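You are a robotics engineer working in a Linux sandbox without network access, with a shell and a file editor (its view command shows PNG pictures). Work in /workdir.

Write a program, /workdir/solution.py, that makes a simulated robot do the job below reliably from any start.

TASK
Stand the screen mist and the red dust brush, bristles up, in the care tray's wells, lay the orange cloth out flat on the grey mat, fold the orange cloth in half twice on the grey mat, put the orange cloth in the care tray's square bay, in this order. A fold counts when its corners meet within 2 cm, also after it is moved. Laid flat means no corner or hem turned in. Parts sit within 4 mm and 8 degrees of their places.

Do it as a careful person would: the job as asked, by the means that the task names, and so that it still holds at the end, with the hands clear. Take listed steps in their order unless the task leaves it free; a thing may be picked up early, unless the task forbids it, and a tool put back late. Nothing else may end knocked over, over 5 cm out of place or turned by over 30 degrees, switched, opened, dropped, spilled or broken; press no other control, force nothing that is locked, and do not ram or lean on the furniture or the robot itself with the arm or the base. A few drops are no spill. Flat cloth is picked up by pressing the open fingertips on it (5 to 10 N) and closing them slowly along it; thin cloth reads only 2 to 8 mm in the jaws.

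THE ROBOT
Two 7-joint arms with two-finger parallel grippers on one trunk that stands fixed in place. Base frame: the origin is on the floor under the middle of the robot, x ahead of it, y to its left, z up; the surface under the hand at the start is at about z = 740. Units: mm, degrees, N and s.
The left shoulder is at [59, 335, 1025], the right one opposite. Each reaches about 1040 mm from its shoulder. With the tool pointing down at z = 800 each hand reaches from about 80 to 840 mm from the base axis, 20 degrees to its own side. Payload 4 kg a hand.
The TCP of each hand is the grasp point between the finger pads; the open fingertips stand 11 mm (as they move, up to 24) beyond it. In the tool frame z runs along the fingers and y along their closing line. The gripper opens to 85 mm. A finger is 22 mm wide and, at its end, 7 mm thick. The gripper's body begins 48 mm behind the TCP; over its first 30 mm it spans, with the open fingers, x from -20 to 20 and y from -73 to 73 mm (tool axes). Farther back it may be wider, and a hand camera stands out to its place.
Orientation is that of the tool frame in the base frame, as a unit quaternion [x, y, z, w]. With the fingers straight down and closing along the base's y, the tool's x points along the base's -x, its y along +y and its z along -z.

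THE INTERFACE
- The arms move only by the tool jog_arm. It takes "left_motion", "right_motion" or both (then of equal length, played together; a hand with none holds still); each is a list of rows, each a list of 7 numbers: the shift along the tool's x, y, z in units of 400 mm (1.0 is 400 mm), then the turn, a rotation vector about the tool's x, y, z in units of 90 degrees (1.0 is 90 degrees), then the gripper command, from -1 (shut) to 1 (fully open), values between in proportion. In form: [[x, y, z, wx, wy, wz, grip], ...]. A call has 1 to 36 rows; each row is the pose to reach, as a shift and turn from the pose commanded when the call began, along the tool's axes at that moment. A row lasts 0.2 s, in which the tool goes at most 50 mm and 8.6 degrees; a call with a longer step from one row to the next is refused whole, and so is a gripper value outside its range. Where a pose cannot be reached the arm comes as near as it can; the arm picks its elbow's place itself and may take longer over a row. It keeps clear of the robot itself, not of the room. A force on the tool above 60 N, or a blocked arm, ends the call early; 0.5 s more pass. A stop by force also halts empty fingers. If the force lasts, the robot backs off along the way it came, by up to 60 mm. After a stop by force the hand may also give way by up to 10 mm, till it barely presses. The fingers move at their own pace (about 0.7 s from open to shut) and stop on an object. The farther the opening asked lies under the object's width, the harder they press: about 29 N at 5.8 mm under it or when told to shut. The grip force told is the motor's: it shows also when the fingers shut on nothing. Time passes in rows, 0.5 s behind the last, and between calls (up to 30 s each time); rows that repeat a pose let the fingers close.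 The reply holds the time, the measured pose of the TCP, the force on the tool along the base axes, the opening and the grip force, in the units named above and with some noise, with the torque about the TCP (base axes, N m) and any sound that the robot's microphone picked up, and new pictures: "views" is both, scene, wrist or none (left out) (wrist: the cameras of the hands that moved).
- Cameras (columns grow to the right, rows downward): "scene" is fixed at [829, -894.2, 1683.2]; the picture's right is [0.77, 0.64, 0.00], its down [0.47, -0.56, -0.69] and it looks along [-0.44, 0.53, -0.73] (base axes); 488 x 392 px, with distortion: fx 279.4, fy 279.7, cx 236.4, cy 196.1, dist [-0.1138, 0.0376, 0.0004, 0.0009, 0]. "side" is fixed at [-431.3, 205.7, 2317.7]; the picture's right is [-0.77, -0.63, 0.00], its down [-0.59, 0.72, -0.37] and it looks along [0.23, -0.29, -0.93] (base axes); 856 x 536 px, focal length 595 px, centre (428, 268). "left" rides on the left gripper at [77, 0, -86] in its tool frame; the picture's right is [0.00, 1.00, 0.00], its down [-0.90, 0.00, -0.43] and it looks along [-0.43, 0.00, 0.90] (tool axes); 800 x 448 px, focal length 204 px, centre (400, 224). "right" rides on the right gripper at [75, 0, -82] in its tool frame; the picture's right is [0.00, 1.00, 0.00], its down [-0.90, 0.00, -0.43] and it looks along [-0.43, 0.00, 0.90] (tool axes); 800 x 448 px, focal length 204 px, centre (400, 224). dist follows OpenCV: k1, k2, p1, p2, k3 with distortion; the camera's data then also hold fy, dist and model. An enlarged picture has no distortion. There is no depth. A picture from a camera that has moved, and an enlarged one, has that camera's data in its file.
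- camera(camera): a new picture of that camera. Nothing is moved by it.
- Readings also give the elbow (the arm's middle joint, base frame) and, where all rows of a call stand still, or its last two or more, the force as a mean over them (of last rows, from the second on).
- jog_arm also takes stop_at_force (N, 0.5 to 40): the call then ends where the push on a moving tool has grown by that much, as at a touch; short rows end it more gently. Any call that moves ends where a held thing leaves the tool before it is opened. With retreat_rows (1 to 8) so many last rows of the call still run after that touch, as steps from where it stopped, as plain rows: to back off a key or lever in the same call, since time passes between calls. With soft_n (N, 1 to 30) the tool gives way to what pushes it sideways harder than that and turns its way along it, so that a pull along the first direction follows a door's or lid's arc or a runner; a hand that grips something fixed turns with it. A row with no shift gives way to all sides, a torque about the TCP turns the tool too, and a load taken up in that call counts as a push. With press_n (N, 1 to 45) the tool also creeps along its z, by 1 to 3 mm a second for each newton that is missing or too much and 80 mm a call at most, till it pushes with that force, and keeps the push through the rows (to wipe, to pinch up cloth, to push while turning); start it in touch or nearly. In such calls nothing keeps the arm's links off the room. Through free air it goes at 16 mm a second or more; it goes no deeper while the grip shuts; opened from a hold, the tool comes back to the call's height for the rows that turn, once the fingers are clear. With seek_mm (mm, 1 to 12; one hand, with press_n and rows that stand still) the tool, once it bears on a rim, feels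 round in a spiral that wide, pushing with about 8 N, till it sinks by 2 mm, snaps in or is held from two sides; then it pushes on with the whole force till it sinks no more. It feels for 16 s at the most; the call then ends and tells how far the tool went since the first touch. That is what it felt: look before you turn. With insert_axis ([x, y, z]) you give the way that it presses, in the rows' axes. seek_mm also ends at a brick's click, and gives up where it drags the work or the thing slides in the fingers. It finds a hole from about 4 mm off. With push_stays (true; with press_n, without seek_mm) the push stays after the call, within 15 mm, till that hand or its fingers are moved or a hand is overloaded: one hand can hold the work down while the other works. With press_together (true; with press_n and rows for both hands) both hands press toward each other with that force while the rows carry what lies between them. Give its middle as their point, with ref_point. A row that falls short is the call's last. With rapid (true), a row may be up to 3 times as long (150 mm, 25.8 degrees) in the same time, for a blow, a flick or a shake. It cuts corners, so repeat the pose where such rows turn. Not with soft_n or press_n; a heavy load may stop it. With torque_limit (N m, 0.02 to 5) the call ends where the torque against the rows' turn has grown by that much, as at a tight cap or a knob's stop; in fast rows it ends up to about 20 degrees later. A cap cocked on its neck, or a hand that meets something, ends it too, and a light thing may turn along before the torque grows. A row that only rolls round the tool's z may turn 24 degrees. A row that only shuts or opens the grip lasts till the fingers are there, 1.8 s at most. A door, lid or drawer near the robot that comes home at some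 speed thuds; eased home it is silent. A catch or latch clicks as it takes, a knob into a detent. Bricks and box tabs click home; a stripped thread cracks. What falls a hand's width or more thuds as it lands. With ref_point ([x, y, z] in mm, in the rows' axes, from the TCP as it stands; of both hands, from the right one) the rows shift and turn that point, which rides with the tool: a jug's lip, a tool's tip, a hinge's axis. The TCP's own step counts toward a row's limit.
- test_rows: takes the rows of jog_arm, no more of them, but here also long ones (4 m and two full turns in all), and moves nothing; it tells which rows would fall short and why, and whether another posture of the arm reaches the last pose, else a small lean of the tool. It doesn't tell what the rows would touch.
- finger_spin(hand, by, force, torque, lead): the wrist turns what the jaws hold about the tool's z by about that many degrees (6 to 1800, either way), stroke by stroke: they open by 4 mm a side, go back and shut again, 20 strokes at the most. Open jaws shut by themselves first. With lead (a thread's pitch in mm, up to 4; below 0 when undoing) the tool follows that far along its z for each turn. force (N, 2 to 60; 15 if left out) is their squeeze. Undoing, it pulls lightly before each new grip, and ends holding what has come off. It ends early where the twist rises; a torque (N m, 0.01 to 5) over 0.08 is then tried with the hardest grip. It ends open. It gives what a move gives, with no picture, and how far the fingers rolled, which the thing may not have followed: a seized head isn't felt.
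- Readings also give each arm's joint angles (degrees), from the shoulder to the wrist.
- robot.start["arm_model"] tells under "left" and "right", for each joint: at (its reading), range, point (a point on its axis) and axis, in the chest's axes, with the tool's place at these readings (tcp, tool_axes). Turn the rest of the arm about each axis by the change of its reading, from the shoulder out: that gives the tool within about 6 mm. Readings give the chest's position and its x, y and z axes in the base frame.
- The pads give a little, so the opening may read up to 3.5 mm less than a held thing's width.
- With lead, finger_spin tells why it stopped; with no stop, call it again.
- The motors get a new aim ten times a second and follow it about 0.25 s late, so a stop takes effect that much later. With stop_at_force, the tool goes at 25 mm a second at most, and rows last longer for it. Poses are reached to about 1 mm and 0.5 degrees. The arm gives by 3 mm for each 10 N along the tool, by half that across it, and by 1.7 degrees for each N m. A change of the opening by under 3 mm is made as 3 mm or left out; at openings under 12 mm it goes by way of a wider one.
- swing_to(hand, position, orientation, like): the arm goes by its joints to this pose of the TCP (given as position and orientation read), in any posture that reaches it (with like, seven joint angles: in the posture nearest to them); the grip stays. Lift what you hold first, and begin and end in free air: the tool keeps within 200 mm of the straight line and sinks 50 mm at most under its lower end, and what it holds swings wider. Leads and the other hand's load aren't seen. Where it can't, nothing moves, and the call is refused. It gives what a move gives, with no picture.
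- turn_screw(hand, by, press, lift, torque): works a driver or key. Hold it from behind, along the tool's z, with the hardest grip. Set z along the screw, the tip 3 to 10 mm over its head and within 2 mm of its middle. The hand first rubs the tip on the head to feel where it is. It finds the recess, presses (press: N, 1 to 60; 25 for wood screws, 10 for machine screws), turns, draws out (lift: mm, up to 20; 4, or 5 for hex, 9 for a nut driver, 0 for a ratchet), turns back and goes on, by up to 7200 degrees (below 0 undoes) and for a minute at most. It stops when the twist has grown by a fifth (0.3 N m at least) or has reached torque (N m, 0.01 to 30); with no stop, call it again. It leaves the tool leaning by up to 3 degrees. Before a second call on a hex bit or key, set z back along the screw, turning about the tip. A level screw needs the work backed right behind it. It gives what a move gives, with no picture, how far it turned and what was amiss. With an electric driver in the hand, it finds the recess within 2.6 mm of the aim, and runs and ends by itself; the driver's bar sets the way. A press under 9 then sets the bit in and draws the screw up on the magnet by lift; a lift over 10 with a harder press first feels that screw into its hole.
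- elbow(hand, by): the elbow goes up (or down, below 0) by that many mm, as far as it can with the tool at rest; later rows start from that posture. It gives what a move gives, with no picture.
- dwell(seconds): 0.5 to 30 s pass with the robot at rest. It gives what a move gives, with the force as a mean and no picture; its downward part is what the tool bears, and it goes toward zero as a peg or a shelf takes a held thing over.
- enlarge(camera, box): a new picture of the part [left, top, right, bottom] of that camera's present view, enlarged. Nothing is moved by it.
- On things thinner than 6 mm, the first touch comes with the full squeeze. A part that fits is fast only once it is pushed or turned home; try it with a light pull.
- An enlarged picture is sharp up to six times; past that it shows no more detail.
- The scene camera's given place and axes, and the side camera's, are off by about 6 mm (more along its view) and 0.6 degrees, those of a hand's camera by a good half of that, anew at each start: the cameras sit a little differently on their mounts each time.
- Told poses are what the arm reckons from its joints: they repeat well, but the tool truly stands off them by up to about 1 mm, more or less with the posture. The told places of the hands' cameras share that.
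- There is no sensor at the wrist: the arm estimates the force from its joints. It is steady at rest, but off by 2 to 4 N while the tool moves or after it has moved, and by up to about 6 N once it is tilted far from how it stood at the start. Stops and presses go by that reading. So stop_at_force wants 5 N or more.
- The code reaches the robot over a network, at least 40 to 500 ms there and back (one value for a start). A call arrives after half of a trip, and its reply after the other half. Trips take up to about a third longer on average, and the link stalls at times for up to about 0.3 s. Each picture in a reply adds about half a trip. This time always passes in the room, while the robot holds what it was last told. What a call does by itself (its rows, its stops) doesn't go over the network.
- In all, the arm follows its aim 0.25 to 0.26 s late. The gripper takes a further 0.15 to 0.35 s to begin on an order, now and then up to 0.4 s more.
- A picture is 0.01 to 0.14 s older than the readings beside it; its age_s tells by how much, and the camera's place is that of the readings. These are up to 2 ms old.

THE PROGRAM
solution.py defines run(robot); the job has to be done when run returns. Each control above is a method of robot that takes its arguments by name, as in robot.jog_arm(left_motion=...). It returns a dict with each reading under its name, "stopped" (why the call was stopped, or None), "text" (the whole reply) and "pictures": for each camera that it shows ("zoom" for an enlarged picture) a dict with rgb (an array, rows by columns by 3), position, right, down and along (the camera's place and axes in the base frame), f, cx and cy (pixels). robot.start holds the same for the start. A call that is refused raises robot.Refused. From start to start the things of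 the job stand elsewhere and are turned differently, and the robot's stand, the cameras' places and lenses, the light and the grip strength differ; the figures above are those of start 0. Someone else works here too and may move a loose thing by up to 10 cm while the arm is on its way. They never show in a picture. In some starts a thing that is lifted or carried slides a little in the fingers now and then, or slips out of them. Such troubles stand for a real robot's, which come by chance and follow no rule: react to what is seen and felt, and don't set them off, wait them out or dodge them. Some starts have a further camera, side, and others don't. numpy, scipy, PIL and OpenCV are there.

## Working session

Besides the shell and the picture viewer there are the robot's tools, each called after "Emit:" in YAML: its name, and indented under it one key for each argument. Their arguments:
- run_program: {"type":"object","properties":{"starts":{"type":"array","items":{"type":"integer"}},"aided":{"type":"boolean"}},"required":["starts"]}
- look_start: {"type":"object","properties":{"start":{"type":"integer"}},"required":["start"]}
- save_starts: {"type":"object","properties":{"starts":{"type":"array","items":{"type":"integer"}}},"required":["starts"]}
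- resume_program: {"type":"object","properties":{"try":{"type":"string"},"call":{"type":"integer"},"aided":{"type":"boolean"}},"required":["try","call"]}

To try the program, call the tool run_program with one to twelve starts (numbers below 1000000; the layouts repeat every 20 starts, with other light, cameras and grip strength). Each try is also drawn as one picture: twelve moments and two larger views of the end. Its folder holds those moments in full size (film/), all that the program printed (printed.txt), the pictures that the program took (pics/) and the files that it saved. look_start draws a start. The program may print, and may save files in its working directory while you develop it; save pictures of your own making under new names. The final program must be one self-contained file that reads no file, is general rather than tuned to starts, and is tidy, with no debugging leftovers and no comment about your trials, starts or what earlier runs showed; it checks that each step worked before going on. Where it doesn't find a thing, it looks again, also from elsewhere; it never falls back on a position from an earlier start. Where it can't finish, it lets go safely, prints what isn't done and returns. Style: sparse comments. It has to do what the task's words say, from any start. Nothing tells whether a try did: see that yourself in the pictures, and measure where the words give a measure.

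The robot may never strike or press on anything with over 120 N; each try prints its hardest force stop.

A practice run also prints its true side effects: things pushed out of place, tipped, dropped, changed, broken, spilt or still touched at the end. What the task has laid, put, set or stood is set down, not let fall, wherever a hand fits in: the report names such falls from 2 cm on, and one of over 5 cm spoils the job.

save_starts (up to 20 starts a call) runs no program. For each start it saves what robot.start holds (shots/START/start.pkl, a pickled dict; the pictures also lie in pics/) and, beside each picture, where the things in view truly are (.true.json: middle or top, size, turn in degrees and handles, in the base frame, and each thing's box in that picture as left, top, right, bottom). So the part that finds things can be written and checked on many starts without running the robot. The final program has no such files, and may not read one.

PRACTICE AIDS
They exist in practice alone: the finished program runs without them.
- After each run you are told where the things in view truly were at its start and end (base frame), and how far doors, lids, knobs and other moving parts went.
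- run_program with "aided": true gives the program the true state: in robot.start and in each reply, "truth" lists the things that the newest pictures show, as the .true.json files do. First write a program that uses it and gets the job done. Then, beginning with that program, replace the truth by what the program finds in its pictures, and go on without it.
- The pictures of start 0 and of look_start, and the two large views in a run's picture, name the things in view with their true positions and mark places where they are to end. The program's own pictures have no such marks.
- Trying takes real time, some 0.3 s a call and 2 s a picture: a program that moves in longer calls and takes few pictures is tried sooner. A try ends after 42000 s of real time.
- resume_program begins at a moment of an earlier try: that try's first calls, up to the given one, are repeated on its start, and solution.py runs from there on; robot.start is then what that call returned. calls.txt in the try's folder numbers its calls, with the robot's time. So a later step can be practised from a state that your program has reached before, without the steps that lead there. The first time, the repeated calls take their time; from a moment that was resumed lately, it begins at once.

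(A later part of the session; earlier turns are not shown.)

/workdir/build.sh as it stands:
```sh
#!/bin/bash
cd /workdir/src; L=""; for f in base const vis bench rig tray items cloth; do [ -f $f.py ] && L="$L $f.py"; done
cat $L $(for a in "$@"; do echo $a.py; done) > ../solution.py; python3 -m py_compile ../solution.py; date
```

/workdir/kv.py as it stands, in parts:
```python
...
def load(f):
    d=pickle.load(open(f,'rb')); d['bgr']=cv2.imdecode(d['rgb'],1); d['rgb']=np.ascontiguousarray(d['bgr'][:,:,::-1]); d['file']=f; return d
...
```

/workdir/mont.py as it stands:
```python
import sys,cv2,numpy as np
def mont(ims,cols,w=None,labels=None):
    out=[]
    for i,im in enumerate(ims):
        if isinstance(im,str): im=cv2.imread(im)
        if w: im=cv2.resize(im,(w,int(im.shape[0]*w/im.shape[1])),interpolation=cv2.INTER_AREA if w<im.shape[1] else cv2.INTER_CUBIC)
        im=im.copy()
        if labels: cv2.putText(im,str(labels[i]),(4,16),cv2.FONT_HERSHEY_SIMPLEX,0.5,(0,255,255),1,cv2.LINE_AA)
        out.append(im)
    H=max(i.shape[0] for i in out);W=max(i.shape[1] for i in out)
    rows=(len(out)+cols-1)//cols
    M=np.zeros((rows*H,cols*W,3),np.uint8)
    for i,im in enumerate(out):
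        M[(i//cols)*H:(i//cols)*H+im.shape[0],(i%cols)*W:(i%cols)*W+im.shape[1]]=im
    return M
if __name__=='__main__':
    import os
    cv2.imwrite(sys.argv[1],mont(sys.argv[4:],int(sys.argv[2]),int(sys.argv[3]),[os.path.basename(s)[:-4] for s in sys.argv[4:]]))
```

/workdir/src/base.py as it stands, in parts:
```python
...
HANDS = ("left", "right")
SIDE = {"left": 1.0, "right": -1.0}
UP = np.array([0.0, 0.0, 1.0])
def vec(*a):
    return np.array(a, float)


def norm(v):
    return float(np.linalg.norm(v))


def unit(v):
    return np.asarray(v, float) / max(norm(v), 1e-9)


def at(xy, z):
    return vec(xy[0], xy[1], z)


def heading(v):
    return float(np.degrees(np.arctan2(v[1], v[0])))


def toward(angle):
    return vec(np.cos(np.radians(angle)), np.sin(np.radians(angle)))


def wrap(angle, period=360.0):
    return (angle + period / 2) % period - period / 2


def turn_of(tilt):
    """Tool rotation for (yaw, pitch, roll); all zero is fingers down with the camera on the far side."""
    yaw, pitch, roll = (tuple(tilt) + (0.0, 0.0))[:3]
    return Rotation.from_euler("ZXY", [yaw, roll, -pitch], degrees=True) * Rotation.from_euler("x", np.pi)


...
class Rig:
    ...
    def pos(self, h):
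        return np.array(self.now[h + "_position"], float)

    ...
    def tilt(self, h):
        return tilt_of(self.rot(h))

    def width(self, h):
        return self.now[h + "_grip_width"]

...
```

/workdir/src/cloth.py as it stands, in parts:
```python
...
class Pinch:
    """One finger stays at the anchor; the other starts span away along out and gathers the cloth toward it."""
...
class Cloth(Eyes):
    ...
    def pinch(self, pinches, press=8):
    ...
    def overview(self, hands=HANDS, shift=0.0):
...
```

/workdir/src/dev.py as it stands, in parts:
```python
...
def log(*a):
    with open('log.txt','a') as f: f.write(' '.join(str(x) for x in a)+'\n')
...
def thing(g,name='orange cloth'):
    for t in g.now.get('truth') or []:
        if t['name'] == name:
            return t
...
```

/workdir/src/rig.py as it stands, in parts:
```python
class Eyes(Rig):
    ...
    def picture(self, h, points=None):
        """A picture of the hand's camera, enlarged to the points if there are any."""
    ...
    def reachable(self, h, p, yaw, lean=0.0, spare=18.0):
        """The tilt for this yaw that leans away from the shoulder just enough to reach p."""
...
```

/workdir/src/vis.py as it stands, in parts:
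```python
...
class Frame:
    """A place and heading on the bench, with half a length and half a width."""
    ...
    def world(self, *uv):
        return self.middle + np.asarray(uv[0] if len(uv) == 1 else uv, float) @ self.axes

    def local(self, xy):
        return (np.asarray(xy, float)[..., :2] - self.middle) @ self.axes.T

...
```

View /workdir/tmp/a.png

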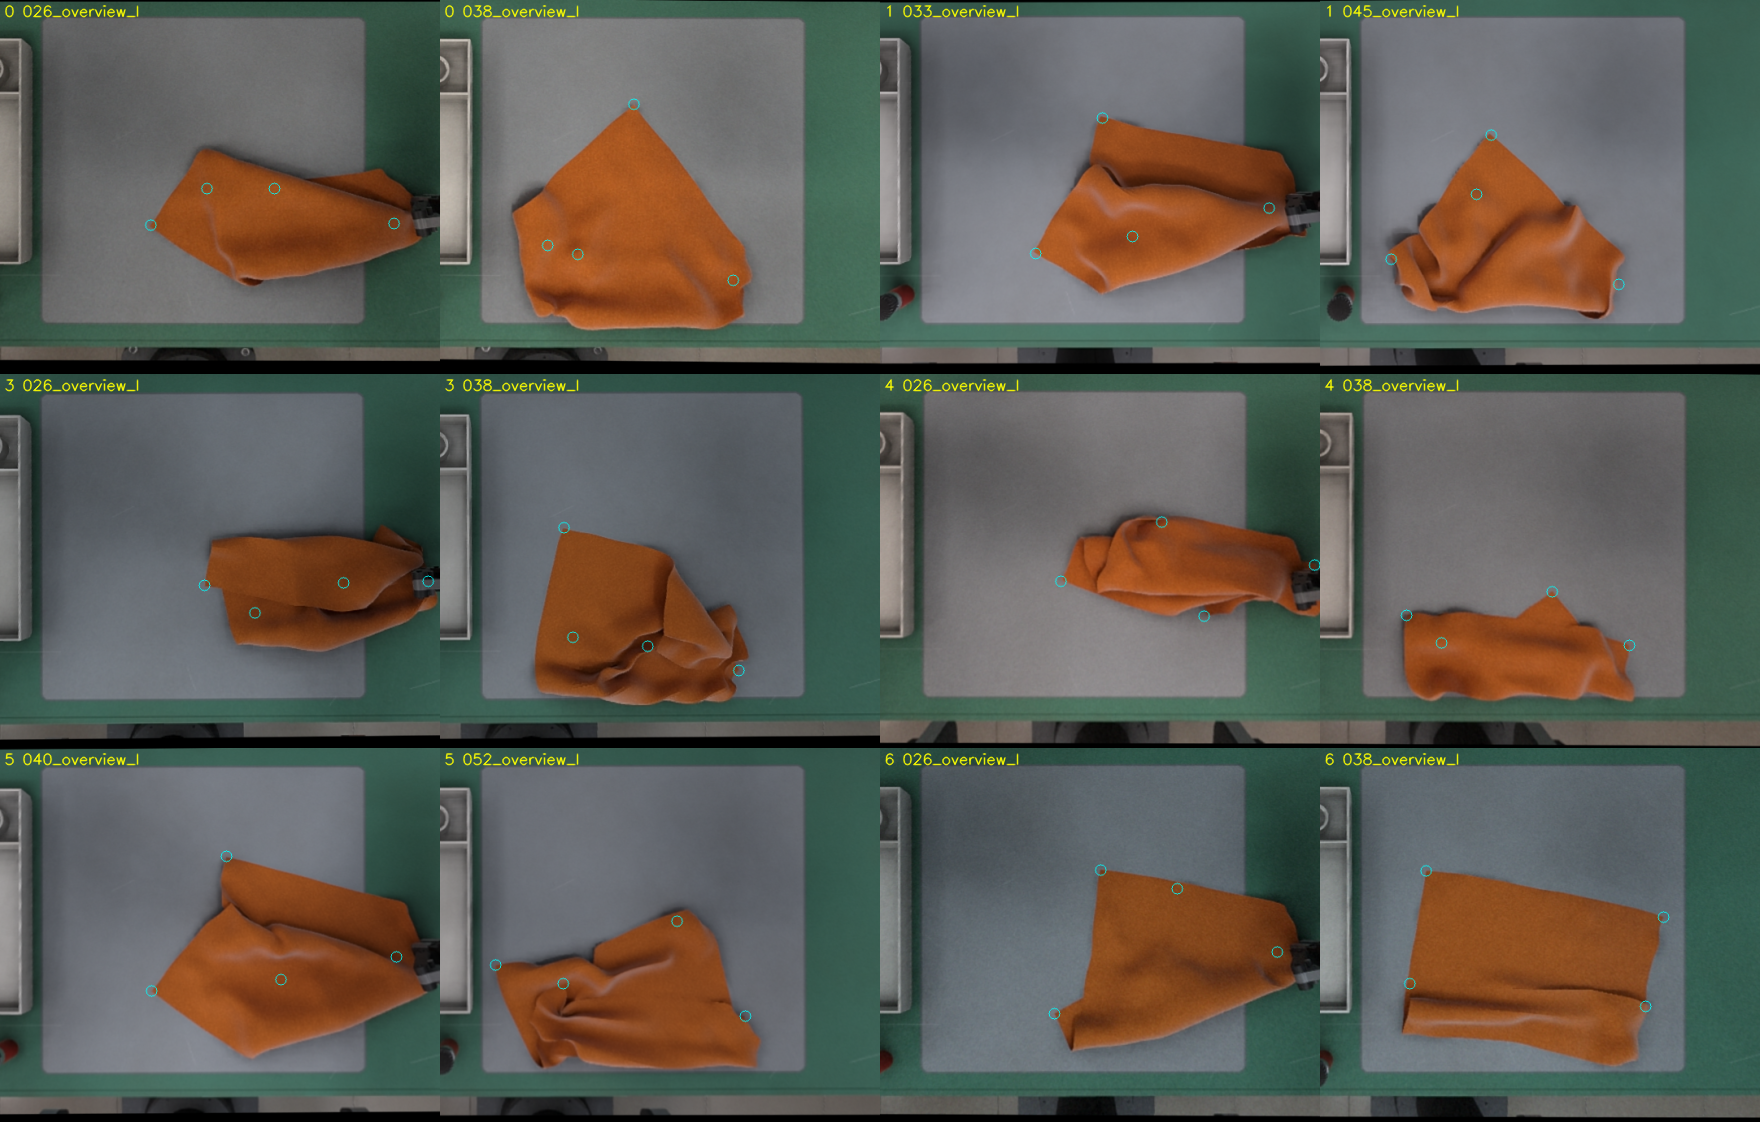

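View /workdir/tmp/b.png

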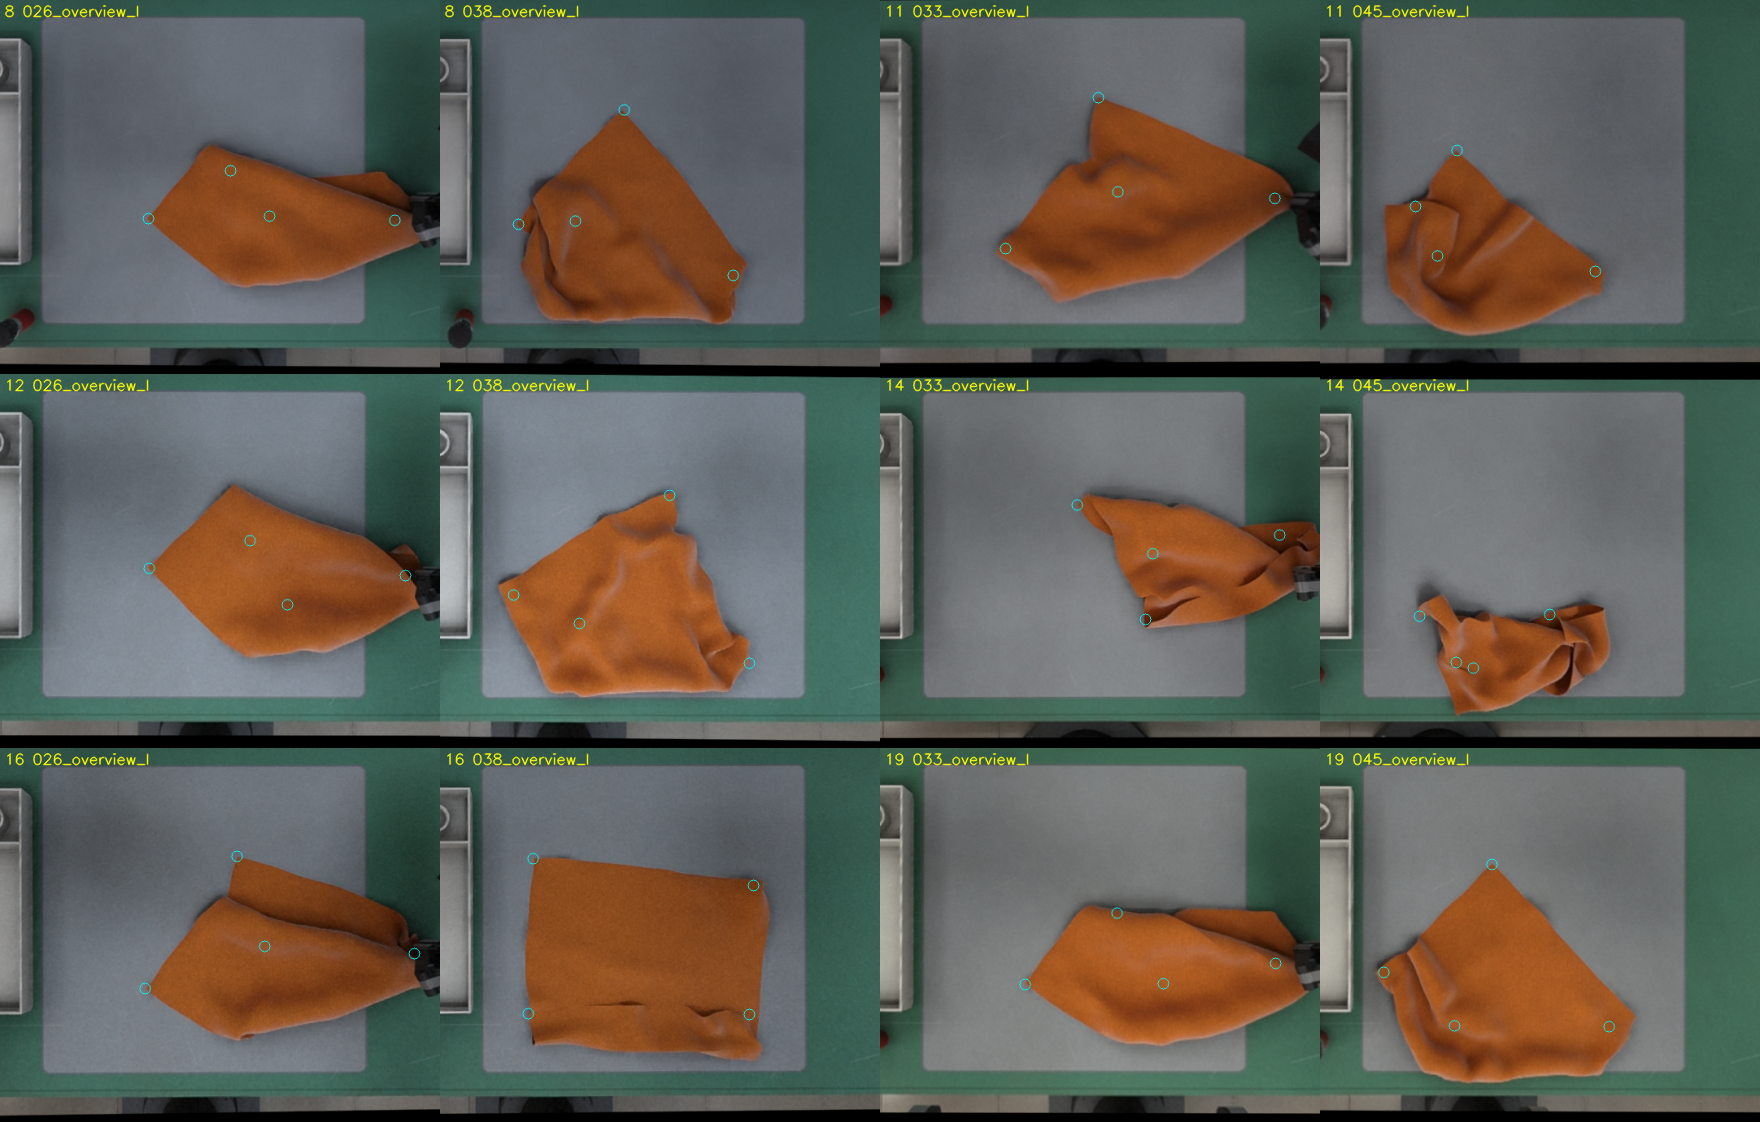

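```bash
cd /workdir && for s in 0 16 6; do echo "== $s"; sed -n '18,45p' runs/008_start$s/log.txt | cut -c1-230; done; grep -h '!!' runs/008_start*/log.txt | sed 's/.*!!//' | sort | uniq -c
```

```text
== 0
#17 Nones/116 enla overview C[[553,-313,741],[534,-404,741],[555,-283,808],[616,-231,741]] 0.27
#18 37.6s/121 jog_ pinch | r [526,-372,854] [14,0,0] w45.1 F[0,0,0] C[[553,-313,741],[534,-404,741],[555,-283,808],[616,-231,741]] 0.27
#19 39.0s/129 jog_ pinch | r [527,-372,766] [13,0,0] w45.9 F[-1,-2,7] C[[555,-312,743],[536,-407,741],[543,-294,796],[616,-231,741]] 0.27
#20 40.4s/144 jog_ pinch | r [527,-373,766] [13,0,0] w45.9 F[0,-1,7] C[[555,-312,743],[536,-407,741],[543,-295,796],[616,-231,741]] 0.27
#21 43.0s/176 jog_ pinch | r [522,-353,768] [13,0,0] w2.2 F[1,-3,8] C[[553,-311,741],[521,-394,741],[542,-292,793],[616,-231,741]] 0.26
#22 44.0s/187 jog_ pinch | r [521,-351,791] [14,0,0] w1.9 F[0,-1,0] C[[553,-312,741],[511,-382,741],[554,-287,798],[616,-231,741]] 0.26
HEAP 45 True
#23 49.0s/227 jog_  | l [548,355,1100] [0,12,0] w85.1 F[-1,0,0] | r [626,114,1169] [16,26,11] w2.2 F[-2,-2,-1] C[[657,76,945],[640,110,1107],[658,117,891],[584,159,800]] 0.16
#24 54.1s/273 jog_  | r [626,-306,770] [14,0,0] w2.2 F[0,-2,-1] C[[644,-132,741],[601,-279,741],[644,-49,754],[599,20,743]] 0.42
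#25 57.1s/308 jog_ overview | l [576,-46,1059] [0,8,0] w85.1 F[-1,1,1] C[[644,-132,741],[601,-279,741],[644,-49,754],[599,20,743]] 0.42
#26 Nones/310 enla overview C[[644,-132,741],[601,-279,741],[644,-49,754],[599,20,743]] 0.42
KITE A [626, -306] C [598, 20] P [524, -111] 220.0255785136289 6.917600575433777
#27 60.2s/341 jog_ pinch | l [558,-107,856] [-83,0,0] w50.3 F[0,1,2] C[[644,-132,741],[601,-279,741],[644,-49,754],[599,20,743]] 0.42
#28 61.6s/358 jog_ pinch | l [557,-107,763] [-83,0,0] w50.3 F[-2,0,3] C[[644,-132,741],[601,-279,741],[644,-51,755],[600,20,743]] 0.42
#29 63.0s/381 jog_ pinch | l [558,-107,762] [-83,0,0] w50.7 F[-4,2,8] C[[644,-132,741],[601,-279,741],[644,-51,755],[600,20,743]] 0.42
#30 65.8s/424 jog_ pinch | l [580,-106,766] [-83,0,0] w7.8 F[-3,0,8] C[[646,-132,741],[601,-279,741],[644,-51,755],[598,18,744]] 0.38
#31 66.8s/440 jog_ pinch | l [581,-104,786] [-83,0,0] w3.3 F[0,1,1] C[[645,-132,741],[601,-279,741],[645,-51,755],[595,14,745]] 0.36
KITE 50 True
#32 71.9s/509 jog_ lay_two | l [840,59,1127] [-91,12,42] w3.3 F[0,0,2] | r [840,-153,1128] [4,39,8] w2.2 F[-2,-2,-1] C[[863,35,1043],[864,-160,1072],[881,-37,880],[823,85,1009]] 0.21
#33 76.1s/566 jog_ lay_two | l [518,56,769] [-96,0,0] w3.3 F[2,0,6] | r [517,-148,766] [1,1,0] w2.2 F[2,0,2] C[[563,36,740],[532,-153,740],[750,-31,744],[574,73,741]] 0.58
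#34 Nones/568 came lay_two C[[563,36,740],[532,-153,740],[750,-31,744],[574,73,741]] 0.58
#35 77.7s/590 jog_ lay_two | l [518,56,769] [-96,0,0] w3.3 F[2,0,4] | r [517,-148,766] [1,0,0] w2.2 F[0,-1,6] C[[563,36,740],[531,-153,740],[750,-31,744],[574,73,741]] 0.58
#36 79.7s/613 jog_ lay_two | l [492,59,763] [-96,0,0] w50.0 F[3,1,4] | r [517,-170,762] [1,0,0] w45.5 F[-1,3,3] C[[563,36,740],[531,-154,741],[748,-33,745],[574,73,741]] 0.61
#37 83.5s/626 jog_ overview | l [578,125,1057] [0,8,0] w85.1 F[0,0,2] | r [576,-213,1058] [0,8,-1] w85.1 F[0,-1,-2] C[[563,36,740],[531,-155,741],[748,-33,745],[574,73,741]] 0.62
#38 Nones/628 enla overview C[[563,36,740],[531,-155,741],[748,-33,745],[574,73,741]] 0.62
#39 Nones/629 enla overview C[[563,36,740],[531,-155,741],[748,-33,745],[574,73,741]] 0.62
== 16
#17 Nones/118 enla overview C[[470,-333,741],[511,-422,741],[490,-287,792],[457,-211,741]] 0.23
#18 39.2s/123 jog_ pinch | r [495,-393,858] [29,0,0] w45.2 F[0,0,-1] C[[470,-333,741],[511,-422,741],[490,-287,792],[457,-211,741]] 0.23
#19 40.6s/134 jog_ pinch | r [496,-395,766] [29,0,0] w45.2 F[0,-1,1] C[[469,-332,741],[507,-421,741],[511,-300,769],[457,-211,741]] 0.25
#20 42.1s/148 jog_ pinch | r [497,-395,764] [29,0,0] w45.6 F[-1,0,8] C[[482,-315,744],[508,-422,740],[520,-305,767],[457,-211,741]] 0.25
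#21 45.2s/183 jog_ pinch | r [487,-376,766] [29,0,0] w2.0 F[1,-1,8] C[[480,-313,744],[489,-387,740],[512,-302,765],[457,-211,741]] 0.22
#22 46.2s/203 jog_ pinch | r [485,-374,787] [29,0,0] w2.0 F[0,-1,-2] C[[478,-313,741],[484,-380,752],[512,-295,753],[457,-211,741]] 0.21
HEAP 45 True
#23 51.3s/253 jog_  | l [447,354,1100] [0,12,0] w85.2 F[3,-2,1] | r [527,114,1171] [30,17,4] w2.0 F[0,0,-1] C[[550,50,933],[536,114,1137],[588,159,919],[508,145,797]] 0.16
#24 55.7s/295 jog_  | r [529,-306,772] [29,0,0] w2.0 F[0,0,0] C[[534,-121,741],[525,-305,740],[645,-87,741],[482,26,745]] 0.56
#25 58.7s/327 jog_ overview | l [478,-47,1063] [0,8,0] w85.2 F[1,-1,0] C[[534,-121,741],[526,-305,740],[645,-87,741],[482,26,745]] 0.56
#26 Nones/330 enla overview C[[534,-121,741],[525,-305,740],[645,-87,741],[482,26,745]] 0.56
KITE A [529, -306] C [481, 22] P [631, -134] 200.1792505350659 161.66769726026877
#27 62.5s/370 jog_ pinch | l [599,-123,857] [-109,0,0] w50.3 F[1,0,-1] C[[534,-121,741],[526,-305,740],[645,-87,741],[482,26,745]] 0.56
#28 64.0s/386 jog_ pinch | l [599,-124,766] [-108,0,0] w50.3 F[2,-1,1] C[[534,-121,741],[525,-305,740],[645,-87,741],[484,25,745]] 0.55
#29 65.4s/404 jog_ pinch | l [600,-124,762] [-109,0,0] w50.8 F[0,0,8] C[[534,-121,741],[525,-305,740],[645,-87,741],[484,25,745]] 0.55
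#30 68.2s/449 jog_ pinch | l [579,-118,766] [-108,0,1] w2.0 F[3,-2,8] C[[534,-121,741],[525,-305,740],[611,-80,741],[484,25,745]] 0.5
#31 69.5s/467 jog_ pinch | l [576,-116,783] [-108,0,0] w2.0 F[2,0,-2] C[[534,-121,741],[525,-305,740],[600,-74,745],[484,25,745]] 0.49
KITE 50 True
#32 74.1s/524 jog_ lay_two | l [748,54,1132] [-92,10,28] w2.0 F[2,-2,1] | r [749,-142,1132] [41,23,-12] w2.0 F[1,0,-2] C[[719,-175,875],[764,-142,1101],[775,93,1092],[750,91,871]] 0.19
#33 78.3s/576 jog_ lay_two | l [418,48,769] [-94,0,0] w2.0 F[-1,0,2] | r [418,-143,769] [43,0,0] w2.0 F[0,1,0] C[[609,-181,741],[423,-151,741],[440,90,748],[642,90,741]] 0.74
#34 Nones/580 came lay_two C[[609,-181,741],[423,-152,741],[440,90,748],[642,90,741]] 0.74
#35 80.0s/602 jog_ lay_two | l [418,48,766] [-94,0,0] w2.0 F[-2,0,4] | r [418,-143,767] [43,0,0] w2.0 F[-1,0,6] C[[609,-181,741],[424,-152,741],[440,90,747],[642,90,741]] 0.74
#36 82.1s/626 jog_ lay_two | l [443,47,763] [-94,0,0] w49.6 F[2,0,0] | r [433,-160,764] [43,0,0] w45.2 F[-2,0,5] C[[609,-181,741],[444,-161,745],[457,95,748],[642,90,741]] 0.74
#37 85.9s/638 jog_ overview | l [477,125,1061] [0,8,0] w85.2 F[1,0,0] | r [477,-216,1060] [0,8,0] w84.8 F[1,0,-1] C[[609,-181,741],[450,-176,742],[451,96,743],[642,90,741]] 0.75
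#38 Nones/640 enla overview C[[609,-181,741],[450,-176,742],[451,96,743],[642,90,741]] 0.75
#39 Nones/641 enla overview C[[609,-181,741],[450,-176,742],[451,96,743],[642,90,741]] 0.75
== 6
#17 Nones/124 enla overview C[[423,-301,741],[411,-393,741],[399,-279,807],[459,-199,741]] 0.24
#18 38.3s/130 jog_ pinch | r [399,-364,857] [21,0,0] w45.2 F[0,0,-2] C[[423,-301,741],[411,-393,741],[399,-279,807],[459,-199,741]] 0.24
#19 39.6s/141 jog_ pinch | r [399,-363,765] [22,0,0] w45.2 F[1,-1,-2] C[[425,-308,743],[413,-394,741],[394,-286,804],[459,-199,741]] 0.25
#20 41.1s/160 jog_ pinch | r [399,-363,764] [22,0,1] w46.1 F[-1,0,9] C[[425,-308,743],[413,-394,741],[394,-286,803],[459,-199,741]] 0.25
#21 43.7s/198 jog_ pinch | r [393,-345,767] [21,1,0] w2.9 F[-1,-5,10] C[[425,-307,743],[401,-378,741],[395,-283,800],[459,-199,741]] 0.23
#22 44.6s/211 jog_ pinch | r [391,-343,788] [21,0,0] w2.3 F[0,0,-2] C[[423,-307,741],[396,-367,741],[397,-274,787],[459,-199,741]] 0.22
HEAP 45 True
#23 49.8s/263 jog_  | l [396,403,1100] [0,12,0] w85.1 F[-1,-1,0] | r [479,163,1170] [22,14,8] w2.3 F[0,-2,-3] C[[546,157,996],[491,154,1115],[527,218,916],[431,145,816]] 0.14
#24 54.1s/305 jog_  | r [478,-256,772] [21,0,0] w2.3 F[0,0,0] C[[555,-111,741],[477,-234,740],[578,-17,741],[401,40,741]] 0.5
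#25 57.1s/335 jog_ overview | l [428,3,1059] [0,8,0] w85.1 F[0,0,0] C[[555,-111,741],[477,-234,740],[578,-17,741],[401,40,741]] 0.5
#26 Nones/338 enla overview C[[555,-111,741],[477,-234,740],[578,-17,741],[401,40,741]] 0.5
KITE A [478, -256] C [399, 38] P [569, -78] 200.08701253106767 171.166857514944
#27 60.6s/376 jog_ pinch | l [538,-72,856] [-99,0,0] w50.4 F[0,1,1] C[[555,-111,741],[477,-234,740],[578,-17,741],[401,40,741]] 0.51
#28 62.0s/392 jog_ pinch | l [536,-73,764] [-99,0,0] w50.4 F[0,0,-1] C[[555,-111,741],[477,-234,740],[578,-17,741],[401,40,741]] 0.51
#29 63.4s/409 jog_ pinch | l [537,-73,762] [-99,0,0] w51.1 F[-3,2,8] C[[555,-111,741],[477,-234,740],[578,-17,741],[401,40,741]] 0.51
#30 66.2s/453 jog_ pinch | l [516,-70,766] [-99,0,1] w2.0 F[5,0,9] C[[555,-111,741],[477,-234,741],[558,-56,753],[401,40,741]] 0.45
#31 67.2s/467 jog_ pinch | l [511,-69,785] [-99,0,0] w2.0 F[0,0,-1] C[[556,-112,741],[476,-234,741],[554,-41,748],[401,40,741]] 0.44
KITE 50 True
#32 71.5s/528 jog_ lay_two | l [699,100,1133] [-87,8,19] w2.0 F[0,-2,0] | r [699,-91,1132] [31,19,-3] w2.3 F[-2,-1,-3] C[[729,-138,960],[721,-95,1081],[727,156,1098],[696,121,863]] 0.2
#33 75.8s/587 jog_ lay_two | l [367,95,769] [-89,0,0] w2.0 F[0,1,1] | r [368,-89,768] [31,0,0] w2.3 F[2,-2,-1] C[[520,-148,769],[383,-117,743],[386,145,766],[577,124,741]] 0.65
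#34 Nones/590 came lay_two C[[520,-148,769],[383,-117,743],[385,145,766],[577,124,741]] 0.65
#35 77.3s/612 jog_ lay_two | l [367,95,766] [-89,0,0] w2.0 F[-1,1,5] | r [369,-90,767] [31,0,0] w2.3 F[1,-2,4] C[[520,-151,769],[383,-117,744],[391,140,762],[577,124,741]] 0.65
#36 79.3s/636 jog_ lay_two | l [392,97,765] [-89,0,0] w50.0 F[0,0,0] | r [380,-110,764] [32,0,0] w45.2 F[-1,0,-1] C[[520,-168,741],[405,-151,752],[434,142,742],[577,124,741]] 0.66
#37 83.0s/649 jog_ overview | l [425,174,1060] [0,8,0] w85.1 F[0,-1,0] | r [427,-166,1061] [0,8,0] w85.1 F[-2,0,-4] C[[520,-168,741],[410,-146,747],[438,144,742],[577,124,741]] 0.67
#38 Nones/651 enla overview C[[520,-168,741],[410,-146,747],[438,144,742],[577,124,741]] 0.67
#39 Nones/652 enla overview C[[520,-168,741],[410,-146,747],[438,144,742],[577,124,741]] 0.67
      1  left hand out of reach,approached as far as the arm can: row 1 (row 1: joint 4 at its end (1 is at the shoulder); short by 1.0 mm and 0.0 degrees)
      1  left hand out of reach,approached as far as the arm can: row 1 (row 1: joint 4 at its end (1 is at the shoulder); short by 10.0 mm and 0.0 degrees)
      1  left hand out of reach,approached as far as the arm can: row 1 (row 1: joint 4 at its end (1 is at the shoulder); short by 10.0 mm and 1.0 degrees)
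      1  left hand out of reach,approached as far as the arm can: row 13 (row 13: joint 4 at its end (1 is at the shoulder); short by 7.0 mm and 3.0 degrees)
      1  left hand out of reach,approached as far as the arm can: row 14 (row 14: joint 4 at its end (1 is at the shoulder); short by 17.0 mm and 6.0 degrees)
      1  left hand out of reach,approached as far as the arm can: row 2 (row 2: joint 4 at its end (1 is at the shoulder); short by 9.0 mm and 1.0 degrees)
      1  left hand out of reach,approached as far as the arm can: row 4 (row 4: joint 4 at its end (1 is at the shoulder); short by 18.0 mm and 0.0 degrees)
      1  left hand out of reach,approached as far as the arm can: row 6 (row 6: the arm would meet the other arm; short by 36.0 mm and 6.0 degrees)
      1  left hand out of reach,approached as far as the arm can: row 8 (row 8: joint 4 at its end (1 is at the shoulder); short by 3.0 mm and 0.0 degrees)
```

```bash
cd /workdir && python3 kv.py 3 600 '008_start0/k034*' '008_start6/k034*' '008_start16/k034*' '008_start8/k034*' '008_start12/k034*' '008_start19/k041*'; ls runs/008_start16/film; head -c 1500 runs/008_start16/calls.txt
```

```text
00_0s.png
01_9s.png
02_18s.png
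03_31s.png
04_37s.png
05_42s.png
06_51s.png
07_59s.png
08_64s.png
09_78s.png
10_86s.png
11_86s.png
1 8.8 s swing_to
2 17.6 s swing_to
3 18.4 s jog_arm
4 18.6 s camera
5 18.8 s camera
6 23.9 s jog_arm
7 24.1 s camera
8 24.3 s camera
9 27.6 s jog_arm
10 27.8 s camera
11 28.0 s camera
12 30.7 s jog_arm
13 30.9 s camera
14 31.1 s camera
15 34.4 s jog_arm
16 37.0 s jog_arm
17 37.2 s enlarge
18 39.2 s jog_arm
19 40.6 s jog_arm
20 42.1 s jog_arm
21 45.2 s jog_arm
22 46.2 s jog_arm
23 51.3 s jog_arm
24 55.7 s jog_arm
25 58.7 s jog_arm
26 58.9 s enlarge
27 62.5 s jog_arm
28 64.0 s jog_arm
29 65.4 s jog_arm
30 68.2 s jog_arm
31 69.5 s jog_arm
32 74.1 s jog_arm
33 78.3 s jog_arm
34 78.5 s camera
35 80.0 s jog_arm
36 82.1 s jog_arm
37 85.9 s jog_arm
38 86.0 s enlarge
39 86.2 s enlarge
```

View /workdir/tmp/a.png

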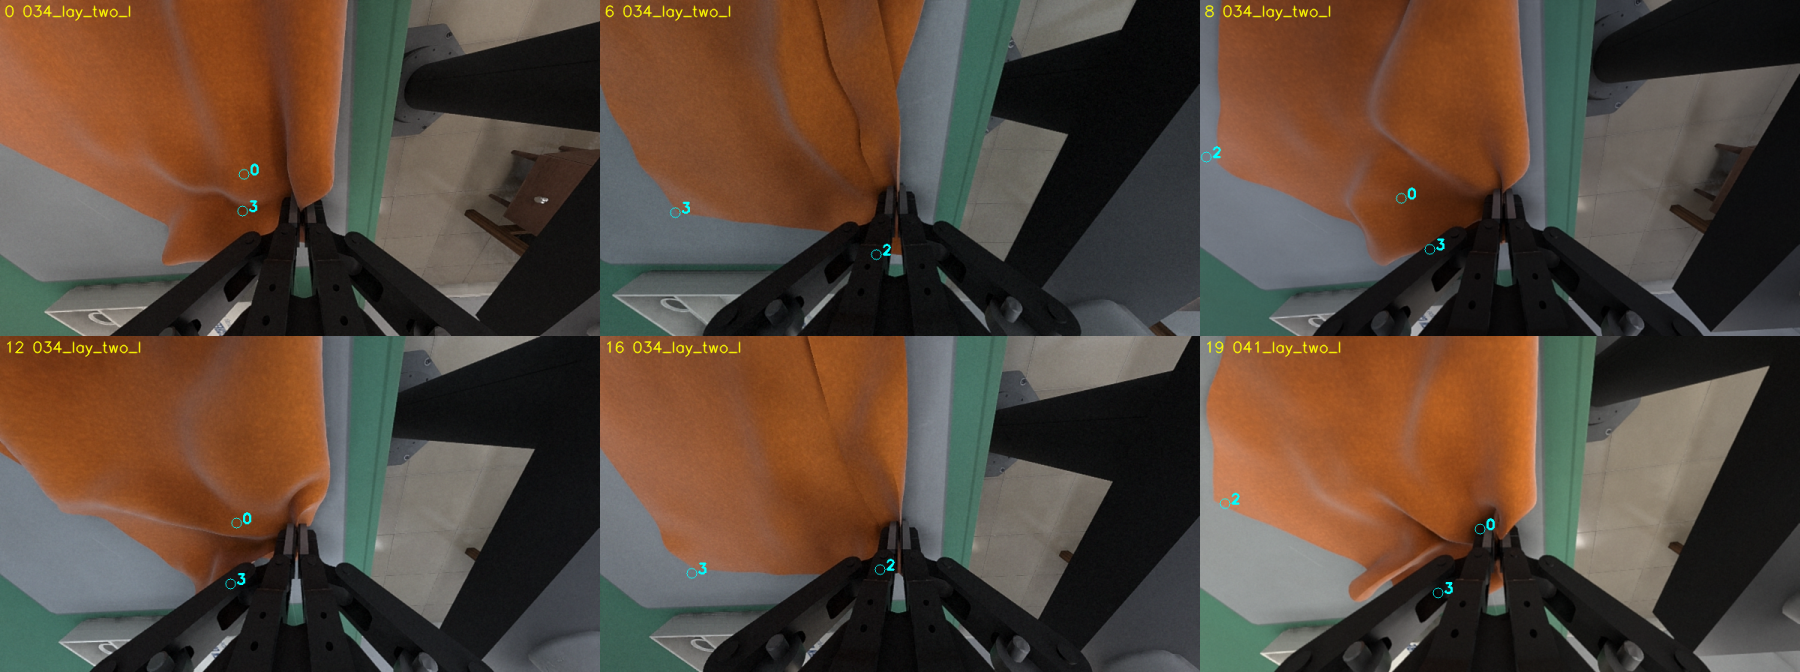

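```bash
cd /workdir && cat > mkresume.py <<'E'
"""usage: mkresume.py try:call ...  -> src/resume.py with what a resumed program lacks"""
import sys,pickle,base64,zlib,re,glob,numpy as np
out=[]
for a in sys.argv[1:]:
    t,c=a.split(':'); k=int(re.search(r'start(\d+)',t)[1])
    st=None
    for f in (f'runs/{t}/start.pkl',f'shots/{k}/start.pkl'):
        try: st=pickle.load(open(f,'rb')); break
        except FileNotFoundError: pass
    st={n:v for n,v in st.items() if n not in('text','truth')}
    st['pictures']={h:dict(st['pictures'][h],rgb=np.zeros((448,800,3),np.uint8)) for h in('left','right')}
    fixes={};mat=None;z=740
    for f in sorted(glob.glob(f'runs/{t}/k*.pkl')):
        d=pickle.load(open(f,'rb')); fixes[d['hand']]=d['fix']; mat=d['mat']; z=d['z']
    out.append(dict(name=a,start=st,fixes=fixes,mat=mat,z=z))
blob=base64.b64encode(zlib.compress(pickle.dumps(out))).decode()
open('src/resume.py','w').write(f'''
import base64 as _b64, zlib as _zlib
_STATES=_pickle.loads(_zlib.decompress(_b64.b64decode("{blob}")))
def resumed(robot,cls):
    now=dict(robot.start)
    log('resume keys',[k for k in now])
    T={{t['name']:t for t in now.get('truth') or []}}
    def miss(s):
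        d=norm(np.array(s['start']['chest position'])-now['chest position'])+100*norm(np.array(s['start']['chest axes'])-now['chest axes']) if 'chest position' in now else 0
        return d+(norm(np.array(T['grey mat']['top'][:2])-s['mat'][0]) if 'grey mat' in T else 0)
    s=min(_STATES,key=miss); log('resumed',s['name'])
    class Proxy:
        start=s['start']
        def __getattr__(self,n): return getattr(robot,n)
    g=cls(Proxy()); g.now.update(now); g.fixes=s['fixes']; g.mat=Frame(*s['mat']); g.z=s['z']; g.name=s['name']
    g.opening={{h:0.0 if g.width(h)<12 else min(85.0,g.width(h)) for h in HANDS}}
    return g
''')
E
python3 mkresume.py 008_start16:37 008_start6:37
cat > src/exp7.py <<'E'

def corner_at(line,p,k=22):
    n=len(line); i=np.argmin(np.linalg.norm(line-p[:2],axis=1))
    return line[i],unit(line[(i+k)%n]-line[i]),unit(line[(i-k)%n]-line[i])

def close_up(g):
    for h in HANDS:
        r=g.rot(h); p=g.pos(h)
        g.picture(h,[p+r.apply([x,y,24]) for x in(-60,60) for y in(-90,90)])

def corner_pinch(tip,e1,e2,kind,span,a=0,b=9):
    if kind=='H': out=-e1; c=tip+e1*a+e2*b
    if kind=='S': out=-e2; c=tip+e2*a+e1*b
    if kind=='D': out=-unit(e1+e2); c=tip-out*a
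    return Pinch(c-out*(span+3.5),out,span)

def release(g,pk,rot=0,press=5):
    g.run({h:[(None,)] for h in pk},hold=3,press_n=press)
    paths={}
    for h,k in pk.items():
        o=at(toward(heading(k.out)+rot),0)
        paths[h]=[(g.pos(h)+o*w/2,None,w) for w in np.linspace(0,k.span,8)[1:]]
    g.run(paths,hold=1,press_n=press)

def pair(g,far):
    c=np.array(thing(g)['own_corners'])[:,:2]; o=np.argsort(c[:,0]); two=c[o[2:]] if far else c[o[:2]]
    two=two[np.argsort(-two[:,1])]; e1=unit(two[1]-two[0]); e2=vec(e1[1],-e1[0])*(1 if far else -1)
    return {'left':(two[0],e1,e2),'right':(two[1],-e1,e2)}

def run(robot):
    g=resumed(robot,Cloth); m=g.mat; z=g.z
    kinds={'left':'H','right':'D'} if '16' in g.name else {'left':'S','right':'H'}
    for it,far in enumerate((True,False)):
        cs=pair(g,far)
        pk={h:corner_pinch(*cs[h],kinds[h],46,a=6 if kinds[h]=='D' else 2) for h in HANDS}
        for span in (46,60):
            pk={h:corner_pinch(*cs[h],kinds[h],span,a=6 if kinds[h]=='D' else 2) for h in HANDS}
            held=g.pinch(pk); log('PINCH',kinds,span,held); close_up(g)
            if all(held.values()): break
            g.run({h:[(g.pos(h)-UP*20,)] for h in HANDS}); release(g,pk); cs=pair(g,far)
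        else: return
        d=norm(pk['left'].anchor-pk['right'].anchor)-3
        rot=wrap(m.angle+90-heading(pk['left'].anchor-pk['right'].anchor))
        yaws={h:g.tilt(h)[0]+rot for h in HANDS}
        def pose(h,u,ht):
            tipp=at(m.world(u,SIDE[h]*d/2),z+ht); t=g.reachable(h,tipp+UP*24,yaws[h])
            return tipp-turn_of(t).apply([0,0,24]),t
        if far:
            g.run({h:[(g.pos(h)+UP*150,),pose(h,-60,320),pose(h,-190,320)] for h in HANDS},step=40,hold=2)
            close_up(g)
            g.run({h:[pose(h,-150,290),pose(h,70,60),pose(h,110,20),pose(h,115,3)] for h in HANDS},step=30)
            close_up(g)
            release(g,pk,rot)
            close_up(g)
        else:
            c=np.array(thing(g)['own_corners']); u1=np.sort(m.local(c)[:,0])[2:].mean(); u0=m.local(pk['left'].anchor)[0]
            g.run({h:[pose(h,u0+30,70),pose(h,(u0+u1)/2,130)] for h in HANDS},step=25)
            close_up(g)
            g.run({h:[pose(h,u1-70,75),pose(h,u1-20,30)] for h in HANDS},step=25)
            close_up(g)
            g.run({h:[pose(h,u1-10,10)] for h in HANDS},step=15)
            close_up(g)
            g.run({h:[(None,None,30)] for h in HANDS},hold=4)
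            close_up(g)
        g.overview()
E
./build.sh dev resume exp7 guard; CLOTH=flat python3 mock.py 16; tail -5 tmp/mock/log.txt | cut -c1-200
```

```text
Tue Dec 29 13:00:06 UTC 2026
start 16
UNREACHABLE left [ 485. -340.  768.] [ 9. 38. -0.] [ 72.  89.  33.   4.   4.  81. -83.] 2
UNREACHABLE left [ 485. -340.  768.] [ 9. 38. -0.] [ 72.  89.  33.   4.   4.  81. -83.] 2
UNREACHABLE left [ 485. -340.  780.] [ 9. 38. -0.] [ 72.  88.  33.   4.   5.  82. -82.] 2
UNREACHABLE left [ 485. -340.  793.] [ 9. 38. -0.] [ 72.  87.  33.   4.   4.  83. -82.] 2
sim time 50
#38 46.5s/4 enla close_up C[[470,-333,741],[511,-422,741],[490,-287,792],[457,-211,741]] 0.23
#39 46.5s/4 enla close_up C[[470,-333,741],[511,-422,741],[490,-287,792],[457,-211,741]] 0.23
#40 50.0s/4 jog_ overview | l [477,123,1061] [0,8,0] w85.0 F[0,0,0] | r [478,-217,1061] [0,8,0] w85.0 F[0,0,0] C[[470,-333,741],[511,-422,741],[490,-287,792],[457,-211,741]] 0.23
#41 50.0s/4 enla overview C[[470,-333,741],[511,-422,741],[490,-287,792],[457,-211,741]] 0.23
#42 50.0s/4 enla overview C[[470,-333,741],[511,-422,741],[490,-287,792],[457,-211,741]] 0.23
```

Emit:
resume_program:
  try: "008_start16"
  call: 37
  aided: true

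```text
start 16: the program ran to its end; ended at 148 s after 52 calls; force stops 0; side effects: none; picture: runs/009_start16/film.png
truly, at the start (base frame, mm): screen mist middle [402.0, 301.0, 785.0], turned -150.0 degrees; red dust brush middle [409.0, 234.0, 768.0], turned 106.0 degrees; orange cloth middle [466.0, -328.0, 764.0], its own corners [[470.0, -333.0, 741.0], [511.0, -422.0, 741.0], [490.0, -287.0, 792.0], [457.0, -211.0, 741.0]], 23% lying open; grey mat top [568.0, -45.0, 740.0], turned -90.0 degrees; care tray's square bay top [557.0, 265.0, 744.0], turned -90.0 degrees; care tray middle [588.0, 265.0, 755.0], turned -90.0 degrees; white charging lead middle [667.0, -410.0, 742.0]; small flat plug middle [766.0, -384.0, 744.0], turned -90.0 degrees; wide plug middle [767.0, -436.0, 744.0], turned -90.0 degrees; black charging lead middle [667.0, -534.0, 742.0]; round pin plug middle [770.0, -508.0, 744.0], turned -90.0 degrees; silver phone middle [901.0, -405.0, 772.0], turned -90.0 degrees
truly, at the end (base frame, mm): screen mist middle [402.0, 301.0, 785.0], turned -150.0 degrees; red dust brush middle [409.0, 234.0, 768.0], turned 106.0 degrees; orange cloth middle [666.0, -45.0, 748.0], its own corners [[672.0, -111.0, 741.0], [657.0, -142.0, 750.0], [656.0, 54.0, 742.0], [699.0, 103.0, 741.0]], 31% lying open; grey mat top [568.0, -45.0, 740.0], turned -90.0 degrees; care tray's square bay top [557.0, 265.0, 744.0], turned -90.0 degrees; care tray middle [588.0, 265.0, 755.0], turned -90.0 degrees; white charging lead middle [667.0, -410.0, 742.0]
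```

Emit:
resume_program:
  try: "008_start6"
  call: 37
  aided: true

```text
start 6: the program ran to its end; ended at 147 s after 52 calls; force stops 0; side effects: none; picture: runs/010_start6/film.png
truly, at the start (base frame, mm): screen mist middle [343.0, 343.0, 785.0], turned -81.0 degrees; red dust brush middle [344.0, 250.0, 768.0], turned -147.0 degrees; orange cloth middle [411.0, -296.0, 762.0], its own corners [[423.0, -301.0, 741.0], [411.0, -393.0, 741.0], [399.0, -279.0, 807.0], [459.0, -199.0, 741.0]], 24% lying open; grey mat top [518.0, 5.0, 740.0], turned -90.0 degrees; care tray's square bay top [507.0, 315.0, 744.0], turned -90.0 degrees; care tray middle [538.0, 315.0, 755.0], turned -90.0 degrees; white charging lead middle [617.0, -360.0, 742.0]
truly, at the end (base frame, mm): screen mist middle [343.0, 343.0, 785.0], turned -81.0 degrees; red dust brush middle [344.0, 250.0, 768.0], turned -147.0 degrees; orange cloth middle [620.0, -15.0, 750.0], its own corners [[603.0, -133.0, 741.0], [623.0, -142.0, 760.0], [604.0, 111.0, 744.0], [673.0, 125.0, 741.0]], 31% lying open; grey mat top [518.0, 5.0, 740.0], turned -90.0 degrees; care tray's square bay top [507.0, 315.0, 744.0], turned -90.0 degrees; care tray middle [538.0, 315.0, 755.0], turned -90.0 degrees; white charging lead middle [617.0, -360.0, 742.0]
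```

```bash
cd /workdir; ls -lt --time-style=full-iso runs | head -5
```

```text
total 224
drwxr-xr-x 4 agent agent 4096 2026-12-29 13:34:08.416124455 +0000 010_start6
drwxr-xr-x 4 agent agent 4096 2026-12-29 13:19:16.440164513 +0000 009_start16
drwxr-xr-x 4 agent agent 4096 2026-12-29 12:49:32.648244621 +0000 008_start5
drwxr-xr-x 4 agent agent 4096 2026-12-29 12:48:50.388246519 +0000 008_start14
```

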